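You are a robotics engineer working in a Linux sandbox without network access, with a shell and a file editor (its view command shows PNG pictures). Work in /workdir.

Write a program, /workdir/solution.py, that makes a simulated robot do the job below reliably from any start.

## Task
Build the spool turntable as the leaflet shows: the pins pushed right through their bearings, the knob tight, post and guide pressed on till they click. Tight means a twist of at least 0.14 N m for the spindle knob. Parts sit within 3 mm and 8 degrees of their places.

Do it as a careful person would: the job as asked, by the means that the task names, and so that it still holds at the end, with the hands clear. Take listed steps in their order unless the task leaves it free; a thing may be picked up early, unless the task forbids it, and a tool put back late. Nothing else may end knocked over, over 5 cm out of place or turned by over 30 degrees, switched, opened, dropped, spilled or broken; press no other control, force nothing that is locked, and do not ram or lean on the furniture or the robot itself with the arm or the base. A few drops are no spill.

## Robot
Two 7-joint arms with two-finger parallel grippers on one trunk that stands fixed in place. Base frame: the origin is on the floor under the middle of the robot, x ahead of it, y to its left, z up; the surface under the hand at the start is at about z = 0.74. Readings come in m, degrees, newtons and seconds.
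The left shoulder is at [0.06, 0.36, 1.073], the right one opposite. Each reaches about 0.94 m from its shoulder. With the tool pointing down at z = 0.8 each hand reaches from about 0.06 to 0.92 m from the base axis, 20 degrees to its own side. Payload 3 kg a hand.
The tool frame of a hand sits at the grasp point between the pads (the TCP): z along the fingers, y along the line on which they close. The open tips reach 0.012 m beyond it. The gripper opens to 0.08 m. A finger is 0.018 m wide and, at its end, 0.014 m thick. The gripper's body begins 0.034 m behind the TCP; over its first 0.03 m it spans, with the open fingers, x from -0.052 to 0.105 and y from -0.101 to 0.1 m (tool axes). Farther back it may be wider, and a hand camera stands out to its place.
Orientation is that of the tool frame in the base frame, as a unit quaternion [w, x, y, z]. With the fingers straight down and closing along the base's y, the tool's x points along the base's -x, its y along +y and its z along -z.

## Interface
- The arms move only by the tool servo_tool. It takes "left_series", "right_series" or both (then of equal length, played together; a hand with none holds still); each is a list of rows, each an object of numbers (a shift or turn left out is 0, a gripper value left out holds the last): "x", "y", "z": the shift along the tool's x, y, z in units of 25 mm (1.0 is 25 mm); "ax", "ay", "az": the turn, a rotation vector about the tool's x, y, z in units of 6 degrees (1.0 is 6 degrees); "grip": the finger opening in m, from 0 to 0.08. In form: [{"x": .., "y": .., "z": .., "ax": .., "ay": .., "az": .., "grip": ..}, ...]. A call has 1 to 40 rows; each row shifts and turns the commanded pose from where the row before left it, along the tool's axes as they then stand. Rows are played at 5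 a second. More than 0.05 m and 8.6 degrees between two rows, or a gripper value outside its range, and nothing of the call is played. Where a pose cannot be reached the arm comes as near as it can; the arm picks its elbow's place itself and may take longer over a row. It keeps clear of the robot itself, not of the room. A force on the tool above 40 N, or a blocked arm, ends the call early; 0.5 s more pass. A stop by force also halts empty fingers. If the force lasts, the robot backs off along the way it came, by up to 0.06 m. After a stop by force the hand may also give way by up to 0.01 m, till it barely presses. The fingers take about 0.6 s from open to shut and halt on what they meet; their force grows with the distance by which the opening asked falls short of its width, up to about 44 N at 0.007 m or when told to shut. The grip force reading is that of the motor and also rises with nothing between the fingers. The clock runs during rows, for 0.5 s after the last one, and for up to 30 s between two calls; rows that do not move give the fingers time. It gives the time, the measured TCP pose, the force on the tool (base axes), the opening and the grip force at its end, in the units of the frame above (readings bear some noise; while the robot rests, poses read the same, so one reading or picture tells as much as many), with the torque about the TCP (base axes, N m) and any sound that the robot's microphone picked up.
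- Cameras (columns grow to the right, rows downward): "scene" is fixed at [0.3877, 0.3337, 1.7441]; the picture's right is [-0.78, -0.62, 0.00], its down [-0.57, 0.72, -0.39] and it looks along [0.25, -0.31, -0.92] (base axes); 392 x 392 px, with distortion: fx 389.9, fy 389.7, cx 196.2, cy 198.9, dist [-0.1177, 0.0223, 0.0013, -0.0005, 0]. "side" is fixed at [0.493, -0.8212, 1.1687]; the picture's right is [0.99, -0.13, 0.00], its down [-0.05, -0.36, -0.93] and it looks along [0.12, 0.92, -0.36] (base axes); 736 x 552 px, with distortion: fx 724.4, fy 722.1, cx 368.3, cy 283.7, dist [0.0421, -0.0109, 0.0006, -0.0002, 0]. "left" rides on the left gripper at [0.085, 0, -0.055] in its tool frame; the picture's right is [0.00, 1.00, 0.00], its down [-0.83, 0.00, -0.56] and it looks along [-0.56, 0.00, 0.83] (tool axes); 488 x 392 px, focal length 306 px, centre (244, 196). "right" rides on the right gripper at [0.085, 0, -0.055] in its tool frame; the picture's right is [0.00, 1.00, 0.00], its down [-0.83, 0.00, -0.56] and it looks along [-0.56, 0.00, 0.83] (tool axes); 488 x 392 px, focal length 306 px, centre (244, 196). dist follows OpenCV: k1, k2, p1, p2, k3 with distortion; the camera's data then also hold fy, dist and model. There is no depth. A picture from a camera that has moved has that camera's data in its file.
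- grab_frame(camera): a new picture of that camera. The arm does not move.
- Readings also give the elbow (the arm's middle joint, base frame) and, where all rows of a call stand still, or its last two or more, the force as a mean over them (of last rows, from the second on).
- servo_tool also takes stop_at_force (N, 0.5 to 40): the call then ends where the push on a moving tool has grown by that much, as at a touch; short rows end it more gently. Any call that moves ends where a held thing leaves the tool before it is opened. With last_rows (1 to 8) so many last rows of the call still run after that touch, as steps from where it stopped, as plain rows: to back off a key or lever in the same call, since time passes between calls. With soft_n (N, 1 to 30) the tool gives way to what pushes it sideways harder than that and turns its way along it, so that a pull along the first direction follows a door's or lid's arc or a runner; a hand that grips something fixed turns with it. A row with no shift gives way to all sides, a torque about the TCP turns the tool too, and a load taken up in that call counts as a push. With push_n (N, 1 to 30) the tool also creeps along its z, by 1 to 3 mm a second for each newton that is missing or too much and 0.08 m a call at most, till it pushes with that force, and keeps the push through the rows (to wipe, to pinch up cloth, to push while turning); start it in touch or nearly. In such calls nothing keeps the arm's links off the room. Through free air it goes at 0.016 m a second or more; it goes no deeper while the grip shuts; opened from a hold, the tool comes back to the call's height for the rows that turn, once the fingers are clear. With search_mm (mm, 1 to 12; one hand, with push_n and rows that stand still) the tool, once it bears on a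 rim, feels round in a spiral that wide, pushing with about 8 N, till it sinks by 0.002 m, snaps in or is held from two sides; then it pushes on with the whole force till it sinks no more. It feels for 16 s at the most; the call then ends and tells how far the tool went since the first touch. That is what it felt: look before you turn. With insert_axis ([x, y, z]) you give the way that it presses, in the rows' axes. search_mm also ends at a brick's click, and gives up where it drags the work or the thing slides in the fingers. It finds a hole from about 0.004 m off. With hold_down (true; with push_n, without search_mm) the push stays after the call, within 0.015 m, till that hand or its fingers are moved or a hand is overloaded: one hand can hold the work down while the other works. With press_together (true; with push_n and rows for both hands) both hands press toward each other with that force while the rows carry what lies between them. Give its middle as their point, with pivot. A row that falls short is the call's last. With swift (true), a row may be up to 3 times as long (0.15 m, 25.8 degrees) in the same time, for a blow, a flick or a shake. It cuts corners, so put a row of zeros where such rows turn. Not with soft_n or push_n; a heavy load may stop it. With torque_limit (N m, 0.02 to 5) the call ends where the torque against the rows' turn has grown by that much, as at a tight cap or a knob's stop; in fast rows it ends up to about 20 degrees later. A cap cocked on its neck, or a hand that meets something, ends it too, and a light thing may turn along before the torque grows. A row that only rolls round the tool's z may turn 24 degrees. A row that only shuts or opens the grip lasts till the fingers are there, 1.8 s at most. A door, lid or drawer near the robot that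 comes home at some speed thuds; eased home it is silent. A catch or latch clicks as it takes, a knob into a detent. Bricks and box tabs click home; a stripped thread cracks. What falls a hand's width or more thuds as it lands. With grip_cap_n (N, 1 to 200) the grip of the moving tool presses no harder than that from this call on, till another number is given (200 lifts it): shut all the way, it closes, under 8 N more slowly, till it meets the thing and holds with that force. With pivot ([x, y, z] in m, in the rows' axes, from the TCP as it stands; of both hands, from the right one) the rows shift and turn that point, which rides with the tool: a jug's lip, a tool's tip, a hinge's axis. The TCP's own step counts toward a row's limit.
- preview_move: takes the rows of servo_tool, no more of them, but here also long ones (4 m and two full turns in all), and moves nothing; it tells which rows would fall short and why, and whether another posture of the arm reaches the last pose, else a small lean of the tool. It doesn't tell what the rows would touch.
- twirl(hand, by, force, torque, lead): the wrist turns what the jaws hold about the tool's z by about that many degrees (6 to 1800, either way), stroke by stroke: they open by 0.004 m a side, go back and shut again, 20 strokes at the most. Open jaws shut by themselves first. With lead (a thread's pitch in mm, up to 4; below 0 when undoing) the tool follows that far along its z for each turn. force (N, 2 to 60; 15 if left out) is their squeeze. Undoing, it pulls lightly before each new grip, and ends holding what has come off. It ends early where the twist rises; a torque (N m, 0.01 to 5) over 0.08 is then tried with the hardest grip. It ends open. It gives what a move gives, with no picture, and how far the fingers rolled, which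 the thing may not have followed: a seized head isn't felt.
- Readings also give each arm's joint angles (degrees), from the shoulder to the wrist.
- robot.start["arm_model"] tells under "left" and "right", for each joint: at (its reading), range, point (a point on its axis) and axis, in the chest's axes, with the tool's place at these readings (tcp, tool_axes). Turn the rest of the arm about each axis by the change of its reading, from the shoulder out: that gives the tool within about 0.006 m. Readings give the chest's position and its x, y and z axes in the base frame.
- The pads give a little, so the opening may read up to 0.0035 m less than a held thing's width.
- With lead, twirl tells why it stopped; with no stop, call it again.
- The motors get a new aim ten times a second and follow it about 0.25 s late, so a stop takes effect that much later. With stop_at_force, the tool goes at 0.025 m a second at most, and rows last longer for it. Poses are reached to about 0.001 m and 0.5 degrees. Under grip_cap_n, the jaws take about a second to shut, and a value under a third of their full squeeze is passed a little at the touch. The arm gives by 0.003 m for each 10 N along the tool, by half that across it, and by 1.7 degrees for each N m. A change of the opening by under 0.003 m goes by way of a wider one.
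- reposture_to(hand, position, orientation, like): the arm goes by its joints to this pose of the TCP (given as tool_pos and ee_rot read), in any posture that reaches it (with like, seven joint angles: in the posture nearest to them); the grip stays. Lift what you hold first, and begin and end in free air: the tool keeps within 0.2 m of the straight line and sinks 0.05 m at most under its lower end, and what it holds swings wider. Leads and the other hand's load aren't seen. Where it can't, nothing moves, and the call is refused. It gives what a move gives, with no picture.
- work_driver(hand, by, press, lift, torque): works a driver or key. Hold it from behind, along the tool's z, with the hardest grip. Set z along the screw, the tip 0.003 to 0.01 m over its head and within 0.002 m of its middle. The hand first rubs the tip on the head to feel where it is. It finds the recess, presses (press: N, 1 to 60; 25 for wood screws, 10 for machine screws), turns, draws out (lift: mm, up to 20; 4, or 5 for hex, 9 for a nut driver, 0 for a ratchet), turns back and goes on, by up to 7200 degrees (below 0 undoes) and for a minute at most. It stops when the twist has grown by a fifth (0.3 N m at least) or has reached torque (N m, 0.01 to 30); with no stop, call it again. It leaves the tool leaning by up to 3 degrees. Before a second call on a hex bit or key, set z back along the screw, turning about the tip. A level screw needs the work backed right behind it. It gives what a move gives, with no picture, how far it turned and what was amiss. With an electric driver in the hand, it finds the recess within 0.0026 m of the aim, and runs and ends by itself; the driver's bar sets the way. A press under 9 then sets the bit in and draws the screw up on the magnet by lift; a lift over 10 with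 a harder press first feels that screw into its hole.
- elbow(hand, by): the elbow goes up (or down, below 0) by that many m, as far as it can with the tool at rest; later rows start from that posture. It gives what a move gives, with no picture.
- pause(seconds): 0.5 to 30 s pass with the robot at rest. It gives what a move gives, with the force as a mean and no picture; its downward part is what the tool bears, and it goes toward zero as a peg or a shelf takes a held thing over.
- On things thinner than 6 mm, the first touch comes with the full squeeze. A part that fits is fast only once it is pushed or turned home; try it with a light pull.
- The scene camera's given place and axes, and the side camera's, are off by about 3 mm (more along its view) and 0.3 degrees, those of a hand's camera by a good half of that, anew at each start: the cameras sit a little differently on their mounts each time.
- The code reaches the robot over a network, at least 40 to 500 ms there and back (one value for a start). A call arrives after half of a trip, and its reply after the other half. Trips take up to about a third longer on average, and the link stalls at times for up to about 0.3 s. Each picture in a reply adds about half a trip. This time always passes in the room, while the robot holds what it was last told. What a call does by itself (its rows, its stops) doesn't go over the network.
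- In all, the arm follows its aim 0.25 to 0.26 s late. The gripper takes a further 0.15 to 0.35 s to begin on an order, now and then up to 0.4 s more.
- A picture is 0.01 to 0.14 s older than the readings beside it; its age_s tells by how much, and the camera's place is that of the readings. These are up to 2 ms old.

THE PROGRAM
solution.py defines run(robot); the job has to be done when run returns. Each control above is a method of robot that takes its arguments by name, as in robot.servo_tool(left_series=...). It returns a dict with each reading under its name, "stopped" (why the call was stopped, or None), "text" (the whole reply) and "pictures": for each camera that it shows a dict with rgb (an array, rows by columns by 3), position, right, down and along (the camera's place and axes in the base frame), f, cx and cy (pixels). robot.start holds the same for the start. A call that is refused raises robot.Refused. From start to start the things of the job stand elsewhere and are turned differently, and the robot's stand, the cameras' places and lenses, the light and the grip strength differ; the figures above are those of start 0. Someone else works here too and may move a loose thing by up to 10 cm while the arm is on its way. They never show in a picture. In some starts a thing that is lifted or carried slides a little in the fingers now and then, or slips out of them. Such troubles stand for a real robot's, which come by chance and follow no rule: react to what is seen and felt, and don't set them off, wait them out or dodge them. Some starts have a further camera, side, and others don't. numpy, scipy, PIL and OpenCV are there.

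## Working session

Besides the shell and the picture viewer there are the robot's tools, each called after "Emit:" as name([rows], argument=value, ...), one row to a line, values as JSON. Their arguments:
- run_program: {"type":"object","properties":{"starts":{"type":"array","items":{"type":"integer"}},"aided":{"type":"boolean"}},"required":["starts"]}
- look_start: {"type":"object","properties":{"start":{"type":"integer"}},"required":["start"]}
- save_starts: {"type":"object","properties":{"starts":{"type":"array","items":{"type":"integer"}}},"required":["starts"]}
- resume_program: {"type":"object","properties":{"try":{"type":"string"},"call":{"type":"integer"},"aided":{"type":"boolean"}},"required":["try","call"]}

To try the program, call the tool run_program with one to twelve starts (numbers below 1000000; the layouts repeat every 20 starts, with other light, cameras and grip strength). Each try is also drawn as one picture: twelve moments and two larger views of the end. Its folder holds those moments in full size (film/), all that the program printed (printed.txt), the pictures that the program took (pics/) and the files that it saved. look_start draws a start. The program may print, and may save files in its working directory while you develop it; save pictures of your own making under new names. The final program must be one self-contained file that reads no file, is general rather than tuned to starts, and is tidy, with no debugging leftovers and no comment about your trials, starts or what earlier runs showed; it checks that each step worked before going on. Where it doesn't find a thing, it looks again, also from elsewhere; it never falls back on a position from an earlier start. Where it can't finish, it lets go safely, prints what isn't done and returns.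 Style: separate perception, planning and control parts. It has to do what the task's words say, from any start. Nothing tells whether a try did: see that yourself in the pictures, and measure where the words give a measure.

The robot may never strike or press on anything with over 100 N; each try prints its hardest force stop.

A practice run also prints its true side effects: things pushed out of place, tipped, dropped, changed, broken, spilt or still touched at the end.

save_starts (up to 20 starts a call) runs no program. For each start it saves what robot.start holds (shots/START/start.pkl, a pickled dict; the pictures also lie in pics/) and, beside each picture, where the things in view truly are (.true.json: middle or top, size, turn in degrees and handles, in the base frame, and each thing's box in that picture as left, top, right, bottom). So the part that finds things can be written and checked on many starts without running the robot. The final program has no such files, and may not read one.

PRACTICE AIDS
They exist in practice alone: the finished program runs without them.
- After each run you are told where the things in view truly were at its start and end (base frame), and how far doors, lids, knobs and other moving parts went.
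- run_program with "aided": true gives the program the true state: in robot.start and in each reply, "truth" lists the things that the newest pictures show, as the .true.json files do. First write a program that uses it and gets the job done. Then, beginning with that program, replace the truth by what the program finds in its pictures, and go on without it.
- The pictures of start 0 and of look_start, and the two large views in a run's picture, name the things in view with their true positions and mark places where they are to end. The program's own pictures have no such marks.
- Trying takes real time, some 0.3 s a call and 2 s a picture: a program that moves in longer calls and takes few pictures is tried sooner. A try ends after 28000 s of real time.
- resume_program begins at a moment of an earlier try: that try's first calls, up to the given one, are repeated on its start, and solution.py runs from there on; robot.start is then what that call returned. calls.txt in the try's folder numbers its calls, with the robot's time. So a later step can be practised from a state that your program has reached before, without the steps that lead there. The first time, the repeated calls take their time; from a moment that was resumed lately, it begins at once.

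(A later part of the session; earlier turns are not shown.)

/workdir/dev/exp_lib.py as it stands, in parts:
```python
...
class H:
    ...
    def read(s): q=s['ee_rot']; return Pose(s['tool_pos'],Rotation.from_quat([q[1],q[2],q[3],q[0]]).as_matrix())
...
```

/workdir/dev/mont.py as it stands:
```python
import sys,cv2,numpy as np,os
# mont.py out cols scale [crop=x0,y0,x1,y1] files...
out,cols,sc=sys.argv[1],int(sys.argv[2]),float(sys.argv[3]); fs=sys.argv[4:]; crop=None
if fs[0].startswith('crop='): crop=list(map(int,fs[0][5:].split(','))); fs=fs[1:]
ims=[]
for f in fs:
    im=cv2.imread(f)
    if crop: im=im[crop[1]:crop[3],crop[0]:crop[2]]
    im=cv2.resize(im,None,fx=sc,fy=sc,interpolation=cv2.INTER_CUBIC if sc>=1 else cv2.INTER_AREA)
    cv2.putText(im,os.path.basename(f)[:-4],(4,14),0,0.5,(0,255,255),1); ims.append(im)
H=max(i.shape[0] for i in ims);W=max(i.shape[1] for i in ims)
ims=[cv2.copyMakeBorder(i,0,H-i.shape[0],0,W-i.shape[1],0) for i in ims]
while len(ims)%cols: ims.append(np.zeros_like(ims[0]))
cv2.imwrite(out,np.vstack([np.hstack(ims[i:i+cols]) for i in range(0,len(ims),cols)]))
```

Emit:
run_program(starts=[100,101,102,103,104,105,106,108,130,134])

```text
start 100: the program ran to its end; ended at 928 s after 480 calls; force stops 0; side effects: none; picture: runs/057_start100/film.png
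truly, at the start (base frame, m): turntable base middle [0.593, 0.033, 0.772], turned 12.0 degrees; ball bearing middle [0.707, 0.4, 0.757], turned 0.0 degrees; axle pin middle [0.617, 0.4, 0.753], turned 180.0 degrees; ball bearing middle [0.707, 0.345, 0.757], turned 0.0 degrees; axle pin middle [0.617, 0.345, 0.753], turned 180.0 degrees; ball bearing middle [0.707, 0.29, 0.757], turned 0.0 degrees; axle pin middle [0.617, 0.29, 0.753], turned 180.0 degrees; spool platter middle [0.682, -0.245, 0.756], turned -79.0 degrees; ball bearing middle [0.672, 0.246, 0.749], turned 132.0 degrees; spool collar middle [0.802, -0.148, 0.747], turned 106.0 degrees; spindle knob middle [0.512, -0.15, 0.746], turned -130.0 degrees; guide post middle [0.708, 0.205, 0.777], turned -90.0 degrees; filament guide middle [0.585, 0.177, 0.762], turned -4.0 degrees; bearing tray middle [0.648, 0.3, 0.748], turned -90.0 degrees
truly, at the end (base frame, m): turntable base middle [0.59, 0.037, 0.772], turned 21.0 degrees; ball bearing middle [0.57, 0.078, 0.761], turned -9.0 degrees; axle pin middle [0.571, 0.085, 0.762], turned -9.0 degrees; ball bearing middle [0.514, 0.008, 0.761], turned 111.0 degrees; axle pin middle [0.507, 0.005, 0.762], turned 111.0 degrees; ball bearing middle [0.602, -0.006, 0.761], turned 51.0 degrees; axle pin middle [0.609, -0.011, 0.762], turned -129.0 degrees; spool platter middle [0.562, 0.026, 0.782], turned -52.0 degrees; ball bearing middle [0.562, 0.027, 0.79], turned -160.0 degrees; spool collar middle [0.562, 0.026, 0.784], turned 127.0 degrees; spindle knob middle [0.562, 0.027, 0.801], turned 102.0 degrees; guide post middle [0.676, 0.071, 0.78], turned -128.0 degrees; filament guide middle [0.676, 0.071, 0.815], turned 21.0 degrees; printed pulley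 middle [0.548, -0.68, 0.753], turned -90.0 degrees; printed cube middle [0.548, -0.77, 0.757], turned -82.0 degrees; green wiping cloth middle [0.606, 0.732, 0.763], its own corners [[0.567, 0.837, 0.742], [0.571, 0.749, 0.741], [0.671, 0.653, 0.741], [0.578, 0.778, 0.764]], 18% lying open
pin 3 through its bearing: the pin did not go through.
The turntable is built.

start 101: the program ran to its end; ended at 868 s after 485 calls; force stops 0; side effects: none; picture: runs/057_start101/film.png
truly, at the start (base frame, m): turntable base middle [0.572, -0.044, 0.772], turned -89.0 degrees; ball bearing middle [0.557, 0.35, 0.757], turned 0.0 degrees; axle pin middle [0.467, 0.35, 0.753], turned -180.0 degrees; ball bearing middle [0.557, 0.295, 0.757], turned 0.0 degrees; axle pin middle [0.467, 0.295, 0.753], turned -180.0 degrees; ball bearing middle [0.557, 0.24, 0.757], turned 0.0 degrees; axle pin middle [0.467, 0.24, 0.753], turned -180.0 degrees; spool platter middle [0.484, -0.273, 0.756], turned 170.0 degrees; ball bearing middle [0.51, 0.2, 0.749], turned -90.0 degrees; spool collar middle [0.496, -0.433, 0.753], turned 118.0 degrees; spindle knob middle [0.407, -0.4, 0.752], turned -96.0 degrees; guide post middle [0.558, 0.155, 0.777], turned -90.0 degrees; filament guide middle [0.347, 0.124, 0.756], turned -9.0 degrees; platter tray middle [0.499, -0.326, 0.746], turned -97.0 degrees; bearing tray middle [0.498, 0.25, 0.748], turned -90.0 degrees; turntable leaflet middle [0.796, -0.063, 0.873], turned -84.0 degrees
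truly, at the end (base frame, m): turntable base middle [0.546, -0.046, 0.772], turned -80.0 degrees; ball bearing middle [0.501, -0.05, 0.761], turned 130.0 degrees; axle pin middle [0.495, -0.055, 0.762], turned 130.0 degrees; ball bearing middle [0.59, -0.034, 0.761], turned 70.0 degrees; axle pin middle [0.53, 0.042, 0.762], turned -170.0 degrees; ball bearing middle [0.532, 0.035, 0.761], turned -170.0 degrees; axle pin middle [0.597, -0.036, 0.762], turned 70.0 degrees; spool platter middle [0.541, -0.017, 0.782], turned 101.0 degrees; ball bearing middle [0.541, -0.016, 0.79], turned -16.0 degrees; spool collar middle [0.542, -0.017, 0.784], turned 97.0 degrees; spindle knob middle [0.541, -0.016, 0.801], turned 137.0 degrees; guide post middle [0.563, -0.136, 0.78], turned -140.0 degrees; filament guide middle [0.563, -0.136, 0.815], turned 100.0 degrees; green wiping cloth middle [0.456, 0.682, 0.763], its own corners [[0.417, 0.787, 0.742], [0.421, 0.699, 0.741], [0.521, 0.603, 0.741], [0.428, 0.728, 0.764]], 18% lying open; printed pulley middle [0.398, -0.73, 0.753], turned -90.0 degrees; cable clip packet middle [0.498, -0.725, 0.753], turned -86.0 degrees
The turntable is built.

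start 102: the program ran to its end; ended at 858 s after 467 calls; force stops 0; side effects: none; picture: runs/057_start102/film.png
truly, at the start (base frame, m): turntable base middle [0.6, 0.124, 0.772], turned -92.0 degrees; ball bearing middle [0.655, 0.501, 0.757], turned -6.0 degrees; axle pin middle [0.565, 0.51, 0.753], turned 174.0 degrees; ball bearing middle [0.649, 0.446, 0.757], turned -6.0 degrees; axle pin middle [0.56, 0.456, 0.753], turned 174.0 degrees; ball bearing middle [0.644, 0.391, 0.757], turned -6.0 degrees; axle pin middle [0.554, 0.401, 0.753], turned 174.0 degrees; spool platter middle [0.618, -0.118, 0.756], turned -87.0 degrees; ball bearing middle [0.583, 0.338, 0.749], turned 84.0 degrees; spool collar middle [0.586, -0.405, 0.747], turned -50.0 degrees; spindle knob middle [0.459, -0.063, 0.746], turned -69.0 degrees; guide post middle [0.636, 0.307, 0.777], turned -96.0 degrees; filament guide middle [0.492, 0.181, 0.756], turned -132.0 degrees; platter tray middle [0.62, -0.163, 0.746], turned -87.0 degrees; bearing tray middle [0.586, 0.407, 0.748], turned -96.0 degrees
truly, at the end (base frame, m): turntable base middle [0.6, 0.118, 0.772], turned -86.0 degrees; ball bearing middle [0.555, 0.119, 0.761], turned -56.0 degrees; axle pin middle [0.549, 0.116, 0.762], turned 124.0 degrees; ball bearing middle [0.595, 0.2, 0.761], turned 4.0 degrees; axle pin middle [0.595, 0.208, 0.762], turned 4.0 degrees; ball bearing middle [0.645, 0.125, 0.761], turned 64.0 degrees; axle pin middle [0.652, 0.122, 0.762], turned -116.0 degrees; spool platter middle [0.598, 0.148, 0.782], turned 36.0 degrees; ball bearing middle [0.598, 0.148, 0.79], turned 57.0 degrees; spool collar middle [0.598, 0.148, 0.784], turned -62.0 degrees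; spindle knob middle [0.598, 0.148, 0.801], turned -4.0 degrees; guide post middle [0.606, 0.027, 0.78], turned -138.0 degrees; filament guide middle [0.606, 0.027, 0.815], turned -86.0 degrees; printed pulley middle [0.498, -0.58, 0.753], turned -90.0 degrees; printed cube middle [0.498, -0.67, 0.757], turned -82.0 degrees; cable clip packet middle [0.598, -0.575, 0.753], turned -86.0 degrees
The turntable is built.

start 103: the program ran to its end; ended at 958 s after 498 calls; force stops 0; side effects: none; picture: runs/057_start103/film.png
truly, at the start (base frame, m): turntable base middle [0.535, 0.011, 0.772], turned 30.0 degrees; ball bearing middle [0.539, 0.399, 0.757], turned -6.0 degrees; axle pin middle [0.449, 0.407, 0.753], turned 174.0 degrees; ball bearing middle [0.533, 0.344, 0.757], turned -6.0 degrees; axle pin middle [0.444, 0.353, 0.753], turned 174.0 degrees; ball bearing middle [0.528, 0.289, 0.757], turned -6.0 degrees; axle pin middle [0.438, 0.298, 0.753], turned 174.0 degrees; spool platter middle [0.498, -0.235, 0.756], turned -90.0 degrees; ball bearing middle [0.478, 0.254, 0.749], turned -96.0 degrees; spool collar middle [0.508, -0.394, 0.753], turned 178.0 degrees; spindle knob middle [0.363, -0.287, 0.746], turned 21.0 degrees; guide post middle [0.521, 0.204, 0.777], turned -96.0 degrees; filament guide middle [0.426, 0.179, 0.762], turned 160.0 degrees; platter tray middle [0.498, -0.28, 0.746], turned -90.0 degrees; bearing tray middle [0.471, 0.305, 0.748], turned -96.0 degrees; turntable leaflet middle [0.835, 0.098, 0.873], turned -85.0 degrees
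truly, at the end (base frame, m): turntable base middle [0.535, 0.017, 0.772], turned 42.0 degrees; ball bearing middle [0.502, 0.048, 0.761], turned 12.0 degrees; axle pin middle [0.5, 0.056, 0.762], turned -168.0 degrees; ball bearing middle [0.474, -0.037, 0.761], turned -48.0 degrees; axle pin middle [0.569, -0.022, 0.762], turned 72.0 degrees; ball bearing middle [0.561, -0.019, 0.761], turned 71.0 degrees; axle pin middle [0.468, -0.042, 0.762], turned -48.0 degrees; spool platter middle [0.512, -0.003, 0.782], turned -77.0 degrees; ball bearing middle [0.512, -0.003, 0.79], turned -20.0 degrees; spool collar middle [0.513, -0.003, 0.784], turned 147.0 degrees; spindle knob middle [0.512, -0.003, 0.801], turned -162.0 degrees; guide post middle [0.604, 0.078, 0.78], turned -129.0 degrees; filament guide middle [0.604, 0.078, 0.815], turned -138.0 degrees; printed pulley middle [0.398, -0.68, 0.753], turned -90.0 degrees; cable clip packet middle [0.498, -0.675, 0.753], turned -86.0 degrees; green wiping cloth middle [0.456, 0.732, 0.763], its own corners [[0.416, 0.837, 0.742], [0.421, 0.75, 0.741], [0.52, 0.653, 0.741], [0.428, 0.778, 0.764]], 18% lying open
The turntable is built.

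start 104: the program ran to its end; ended at 930 s after 516 calls; force stops 0; side effects: none; picture: runs/057_start104/film.png
truly, at the start (base frame, m): turntable base middle [0.536, 0.199, 0.772], turned -4.0 degrees; ball bearing middle [0.649, 0.555, 0.757], turned 0.0 degrees; axle pin middle [0.559, 0.554, 0.753], turned -180.0 degrees; ball bearing middle [0.649, 0.5, 0.757], turned 0.0 degrees; axle pin middle [0.559, 0.499, 0.753], turned -180.0 degrees; ball bearing middle [0.649, 0.445, 0.757], turned 0.0 degrees; axle pin middle [0.559, 0.444, 0.753], turned -180.0 degrees; spool platter middle [0.604, -0.035, 0.756], turned -103.0 degrees; ball bearing middle [0.612, 0.398, 0.749], turned -36.0 degrees; spool collar middle [0.77, -0.2, 0.747], turned 69.0 degrees; spindle knob middle [0.559, -0.198, 0.752], turned -83.0 degrees; guide post middle [0.651, 0.36, 0.777], turned -90.0 degrees; filament guide middle [0.579, 0.354, 0.762], turned 77.0 degrees; platter tray middle [0.594, -0.079, 0.746], turned -103.0 degrees; bearing tray middle [0.591, 0.454, 0.748], turned -90.0 degrees; turntable leaflet middle [0.895, 0.207, 0.873], turned -98.0 degrees
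truly, at the end (base frame, m): turntable base middle [0.538, 0.211, 0.772], turned -7.0 degrees; ball bearing middle [0.539, 0.257, 0.761], turned -37.0 degrees; axle pin middle [0.531, 0.16, 0.762], turned 23.0 degrees; ball bearing middle [0.528, 0.167, 0.761], turned 23.0 degrees; axle pin middle [0.449, 0.222, 0.762], turned 83.0 degrees; ball bearing middle [0.456, 0.221, 0.761], turned -97.0 degrees; axle pin middle [0.543, 0.262, 0.762], turned -37.0 degrees; spool platter middle [0.508, 0.215, 0.782], turned 171.0 degrees; ball bearing middle [0.508, 0.215, 0.79], turned 30.0 degrees; spool collar middle [0.508, 0.215, 0.784], turned 47.0 degrees; spindle knob middle [0.508, 0.215, 0.801], turned 34.0 degrees; guide post middle [0.629, 0.2, 0.78], turned -127.0 degrees; filament guide middle [0.629, 0.2, 0.815], turned -7.0 degrees; printed pulley middle [0.498, -0.53, 0.753], turned -90.0 degrees; printed cube middle [0.498, -0.62, 0.757], turned -82.0 degrees; cable clip packet middle [0.598, -0.525, 0.753], turned -86.0 degrees
The turntable is built.

start 105: the program ran to its end; ended at 902 s after 462 calls; force stops 0; side effects: none; picture: runs/057_start105/film.png
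truly, at the start (base frame, m): turntable base middle [0.609, 0.021, 0.772], turned 168.0 degrees; ball bearing middle [0.656, 0.4, 0.757], turned 0.0 degrees; axle pin middle [0.566, 0.4, 0.753], turned -180.0 degrees; ball bearing middle [0.656, 0.345, 0.757], turned 0.0 degrees; axle pin middle [0.566, 0.345, 0.753], turned -180.0 degrees; ball bearing middle [0.656, 0.29, 0.757], turned 0.0 degrees; axle pin middle [0.566, 0.29, 0.753], turned -180.0 degrees; spool platter middle [0.612, -0.221, 0.756], turned -95.0 degrees; ball bearing middle [0.61, 0.25, 0.749], turned -90.0 degrees; spool collar middle [0.679, -0.451, 0.747], turned 80.0 degrees; spindle knob middle [0.564, -0.327, 0.752], turned -89.0 degrees; guide post middle [0.658, 0.205, 0.777], turned -90.0 degrees; filament guide middle [0.428, 0.067, 0.756], turned -16.0 degrees; platter tray middle [0.608, -0.266, 0.746], turned -95.0 degrees; bearing tray middle [0.598, 0.3, 0.748], turned -90.0 degrees; turntable leaflet middle [0.938, -0.011, 0.873], turned -110.0 degrees
truly, at the end (base frame, m): turntable base middle [0.609, 0.021, 0.772], turned 177.0 degrees; ball bearing middle [0.611, -0.024, 0.761], turned -33.0 degrees; axle pin middle [0.607, -0.031, 0.762], turned -33.0 degrees; ball bearing middle [0.691, 0.016, 0.761], turned -93.0 degrees; axle pin middle [0.699, 0.016, 0.762], turned -93.0 degrees; ball bearing middle [0.615, 0.065, 0.761], turned 27.0 degrees; axle pin middle [0.612, 0.072, 0.762], turned -153.0 degrees; spool platter middle [0.639, 0.019, 0.782], turned -124.0 degrees; ball bearing middle [0.639, 0.019, 0.79], turned -19.0 degrees; spool collar middle [0.64, 0.02, 0.784], turned -177.0 degrees; spindle knob middle [0.639, 0.019, 0.801], turned 123.0 degrees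; guide post middle [0.517, 0.025, 0.78], turned -137.0 degrees; filament guide middle [0.517, 0.025, 0.815], turned -3.0 degrees; printed pulley middle [0.498, -0.68, 0.753], turned -90.0 degrees; printed cube middle [0.498, -0.77, 0.757], turned -82.0 degrees; cable clip packet middle [0.598, -0.675, 0.753], turned -86.0 degrees
The turntable is built.

start 106: the program ran to its end; ended at 819 s after 464 calls; force stops 0; side effects: none; picture: runs/057_start106/film.png
truly, at the start (base frame, m): turntable base middle [0.385, -0.006, 0.772], turned 93.0 degrees; ball bearing middle [0.499, 0.405, 0.757], turned 2.0 degrees; axle pin middle [0.409, 0.402, 0.753], turned -178.0 degrees; ball bearing middle [0.501, 0.35, 0.757], turned 2.0 degrees; axle pin middle [0.411, 0.347, 0.753], turned -178.0 degrees; ball bearing middle [0.503, 0.295, 0.757], turned 2.0 degrees; axle pin middle [0.413, 0.292, 0.753], turned -178.0 degrees; spool platter middle [0.448, -0.235, 0.756], turned -90.0 degrees; ball bearing middle [0.442, 0.227, 0.749], turned -165.0 degrees; spool collar middle [0.38, -0.451, 0.747], turned 140.0 degrees; spindle knob middle [0.49, -0.362, 0.752], turned -155.0 degrees; guide post middle [0.507, 0.21, 0.777], turned -88.0 degrees; filament guide middle [0.427, 0.171, 0.762], turned 16.0 degrees; turntable leaflet middle [0.731, -0.049, 0.873], turned -83.0 degrees; platter tray middle [0.448, -0.28, 0.746], turned -90.0 degrees; bearing tray middle [0.444, 0.303, 0.748], turned -88.0 degrees
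truly, at the end (base frame, m): turntable base middle [0.381, -0.003, 0.772], turned 103.0 degrees; ball bearing middle [0.399, -0.083, 0.761], turned 13.0 degrees; axle pin middle [0.431, 0.007, 0.762], turned 133.0 degrees; ball bearing middle [0.426, 0.002, 0.761], turned 132.0 degrees; axle pin middle [0.401, -0.09, 0.762], turned 13.0 degrees; ball bearing middle [0.338, -0.017, 0.761], turned -107.0 degrees; axle pin middle [0.331, -0.015, 0.762], turned 73.0 degrees; spool platter middle [0.387, -0.032, 0.782], turned -78.0 degrees; ball bearing middle [0.388, -0.033, 0.79], turned 133.0 degrees; spool collar middle [0.387, -0.033, 0.784], turned 98.0 degrees; spindle knob middle [0.388, -0.033, 0.801], turned 49.0 degrees; guide post middle [0.361, 0.087, 0.78], turned 178.0 degrees; filament guide middle [0.361, 0.087, 0.815], turned 102.0 degrees; printed pulley middle [0.348, -0.68, 0.753], turned -90.0 degrees; cable clip packet middle [0.448, -0.675, 0.753], turned -86.0 degrees; green wiping cloth middle [0.406, 0.732, 0.763], its own corners [[0.367, 0.837, 0.742], [0.371, 0.749, 0.741], [0.471, 0.653, 0.741], [0.378, 0.778, 0.764]], 18% lying open
The turntable is built.

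start 108: the program ran to its end; ended at 987 s after 490 calls; force stops 0; side effects: none; picture: runs/057_start108/film.png
truly, at the start (base frame, m): turntable base middle [0.458, 0.105, 0.772], turned 92.0 degrees; ball bearing middle [0.614, 0.486, 0.757], turned -1.0 degrees; axle pin middle [0.524, 0.488, 0.753], turned 179.0 degrees; ball bearing middle [0.613, 0.431, 0.757], turned -1.0 degrees; axle pin middle [0.523, 0.433, 0.753], turned 179.0 degrees; ball bearing middle [0.611, 0.376, 0.757], turned -1.0 degrees; axle pin middle [0.521, 0.378, 0.753], turned 179.0 degrees; spool platter middle [0.548, -0.135, 0.756], turned -90.0 degrees; ball bearing middle [0.564, 0.337, 0.749], turned -91.0 degrees; spool collar middle [0.571, -0.287, 0.753], turned 25.0 degrees; spindle knob middle [0.544, -0.385, 0.746], turned -173.0 degrees; guide post middle [0.611, 0.291, 0.777], turned -91.0 degrees; filament guide middle [0.428, 0.286, 0.756], turned -146.0 degrees; bearing tray middle [0.553, 0.387, 0.748], turned -91.0 degrees; turntable leaflet middle [0.841, 0.018, 0.873], turned -82.0 degrees; platter tray middle [0.548, -0.18, 0.746], turned -90.0 degrees
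truly, at the end (base frame, m): turntable base middle [0.451, 0.102, 0.772], turned 104.0 degrees; ball bearing middle [0.495, 0.109, 0.761], turned -46.0 degrees; axle pin middle [0.473, 0.015, 0.762], turned 14.0 degrees; ball bearing middle [0.471, 0.022, 0.761], turned 14.0 degrees; axle pin middle [0.401, 0.089, 0.762], turned 74.0 degrees; ball bearing middle [0.409, 0.087, 0.761], turned -106.0 degrees; axle pin middle [0.501, 0.114, 0.762], turned 134.0 degrees; spool platter middle [0.458, 0.073, 0.782], turned -74.0 degrees; ball bearing middle [0.458, 0.073, 0.79], turned -13.0 degrees; spool collar middle [0.458, 0.072, 0.784], turned -35.0 degrees; spindle knob middle [0.458, 0.073, 0.801], turned 51.0 degrees; guide post middle [0.429, 0.191, 0.78], turned -123.0 degrees; filament guide middle [0.429, 0.191, 0.815], turned -76.0 degrees; printed pulley middle [0.448, -0.58, 0.753], turned -90.0 degrees; printed cube middle [0.448, -0.67, 0.757], turned -82.0 degrees; cable clip packet middle [0.548, -0.575, 0.753], turned -86.0 degrees
The turntable is built.

start 130: the program ran to its end; ended at 914 s after 474 calls; force stops 0; side effects: none; picture: runs/057_start130/film.png
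truly, at the start (base frame, m): turntable base middle [0.697, -0.007, 0.772], turned -91.0 degrees; ball bearing middle [0.699, 0.394, 0.757], turned 2.0 degrees; axle pin middle [0.609, 0.391, 0.753], turned -178.0 degrees; ball bearing middle [0.701, 0.339, 0.757], turned 2.0 degrees; axle pin middle [0.611, 0.336, 0.753], turned -178.0 degrees; ball bearing middle [0.704, 0.284, 0.757], turned 2.0 degrees; axle pin middle [0.614, 0.281, 0.753], turned -178.0 degrees; spool platter middle [0.626, -0.244, 0.756], turned -85.0 degrees; ball bearing middle [0.652, 0.223, 0.749], turned 44.0 degrees; spool collar middle [0.807, -0.367, 0.747], turned -5.0 degrees; spindle knob middle [0.52, -0.088, 0.746], turned -119.0 degrees; guide post middle [0.709, 0.2, 0.777], turned -88.0 degrees; filament guide middle [0.554, 0.035, 0.756], turned -31.0 degrees; platter tray middle [0.63, -0.289, 0.746], turned -85.0 degrees; bearing tray middle [0.645, 0.292, 0.748], turned -88.0 degrees
truly, at the end (base frame, m): turntable base middle [0.665, 0.019, 0.772], turned -84.0 degrees; ball bearing middle [0.62, 0.019, 0.761], turned -54.0 degrees; axle pin middle [0.716, 0.025, 0.762], turned -114.0 degrees; ball bearing middle [0.709, 0.028, 0.761], turned -114.0 degrees; axle pin middle [0.656, 0.108, 0.762], turned -174.0 degrees; ball bearing middle [0.657, 0.101, 0.761], turned 6.0 degrees; axle pin middle [0.614, 0.015, 0.762], turned -54.0 degrees; spool platter middle [0.662, 0.049, 0.782], turned -148.0 degrees; ball bearing middle [0.662, 0.049, 0.79], turned -2.0 degrees; spool collar middle [0.662, 0.049, 0.784], turned 61.0 degrees; spindle knob middle [0.662, 0.049, 0.801], turned -94.0 degrees; guide post middle [0.675, -0.072, 0.78], turned -127.0 degrees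; filament guide middle [0.675, -0.072, 0.815], turned 96.0 degrees; printed pulley middle [0.548, -0.68, 0.753], turned -90.0 degrees; printed cube middle [0.548, -0.77, 0.757], turned -82.0 degrees; cable clip packet middle [0.648, -0.675, 0.753], turned -86.0 degrees
The turntable is built.

start 134: the program ran to its end; ended at 856 s after 475 calls; force stops 0; side effects: none; picture: runs/057_start134/film.png
truly, at the start (base frame, m): turntable base middle [0.624, 0.047, 0.772], turned 180.0 degrees; ball bearing middle [0.59, 0.395, 0.757], turned -5.0 degrees; axle pin middle [0.5, 0.403, 0.753], turned 175.0 degrees; ball bearing middle [0.585, 0.34, 0.757], turned -5.0 degrees; axle pin middle [0.495, 0.348, 0.753], turned 175.0 degrees; ball bearing middle [0.58, 0.285, 0.757], turned -5.0 degrees; axle pin middle [0.49, 0.293, 0.753], turned 175.0 degrees; spool platter middle [0.526, -0.196, 0.756], turned -179.0 degrees; ball bearing middle [0.53, 0.25, 0.749], turned -95.0 degrees; spool collar middle [0.589, -0.365, 0.753], turned -91.0 degrees; spindle knob middle [0.619, -0.47, 0.746], turned -124.0 degrees; guide post middle [0.574, 0.201, 0.777], turned -95.0 degrees; filament guide middle [0.472, 0.172, 0.762], turned 83.0 degrees; platter tray middle [0.538, -0.25, 0.746], turned -103.0 degrees; bearing tray middle [0.523, 0.3, 0.748], turned -95.0 degrees; turntable leaflet middle [0.889, 0.058, 0.873], turned -80.0 degrees
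truly, at the end (base frame, m): turntable base middle [0.624, 0.059, 0.772], turned -180.0 degrees; ball bearing middle [0.706, 0.06, 0.761], turned -90.0 degrees; axle pin middle [0.625, 0.008, 0.762], turned -30.0 degrees; ball bearing middle [0.628, 0.104, 0.761], turned -150.0 degrees; axle pin middle [0.713, 0.06, 0.762], turned 90.0 degrees; ball bearing middle [0.629, 0.015, 0.761], turned -30.0 degrees; axle pin middle [0.624, 0.111, 0.762], turned -150.0 degrees; spool platter middle [0.654, 0.06, 0.782], turned -179.0 degrees; ball bearing middle [0.654, 0.059, 0.79], turned -36.0 degrees; spool collar middle [0.654, 0.059, 0.784], turned -137.0 degrees; spindle knob middle [0.654, 0.059, 0.801], turned 127.0 degrees; guide post middle [0.532, 0.059, 0.78], turned -126.0 degrees; filament guide middle [0.532, 0.059, 0.815], turned 1.0 degrees; printed pulley middle [0.448, -0.68, 0.753], turned -90.0 degrees; cable clip packet middle [0.548, -0.675, 0.753], turned -86.0 degrees; green wiping cloth middle [0.506, 0.732, 0.763], its own corners [[0.466, 0.837, 0.742], [0.471, 0.75, 0.741], [0.57, 0.653, 0.741], [0.478, 0.778, 0.764]], 18% lying open
The turntable is built.
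```

```bash
cd /workdir && md5sum solution.py dev/final_057.py && python3 -c "import ast;ast.parse(open('solution.py').read());print('ok')" && wc -l solution.py && F=""; for s in 100 101 102 103 104 105 106 108 130 134; do F="$F $(ls runs/057_start$s/pics/*.png | tail -1)"; done; python3 dev/mont.py v/final_ends.png 4 0.8 $F; ls -la v/final_ends.png
```

```text
058fe88a57f783a26df760eaffc017a2  solution.py
058fe88a57f783a26df760eaffc017a2  dev/final_057.py
ok
1968 solution.py
-rw-r--r-- 1 agent agent 1384388 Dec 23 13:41 v/final_ends.png
```

View /workdir/v/final_ends.png

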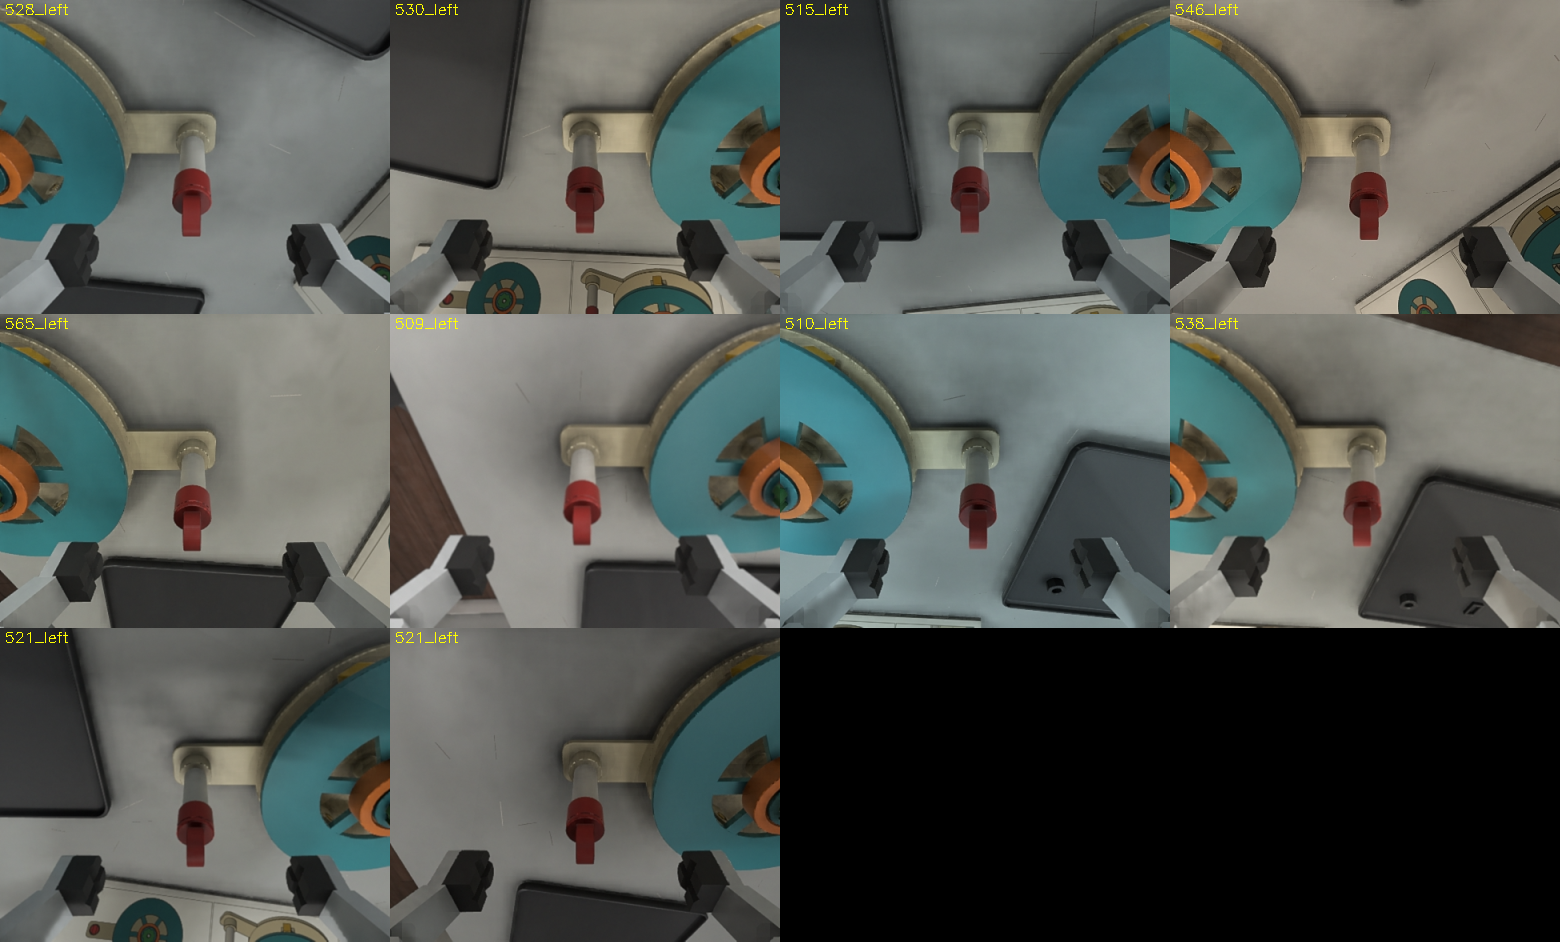

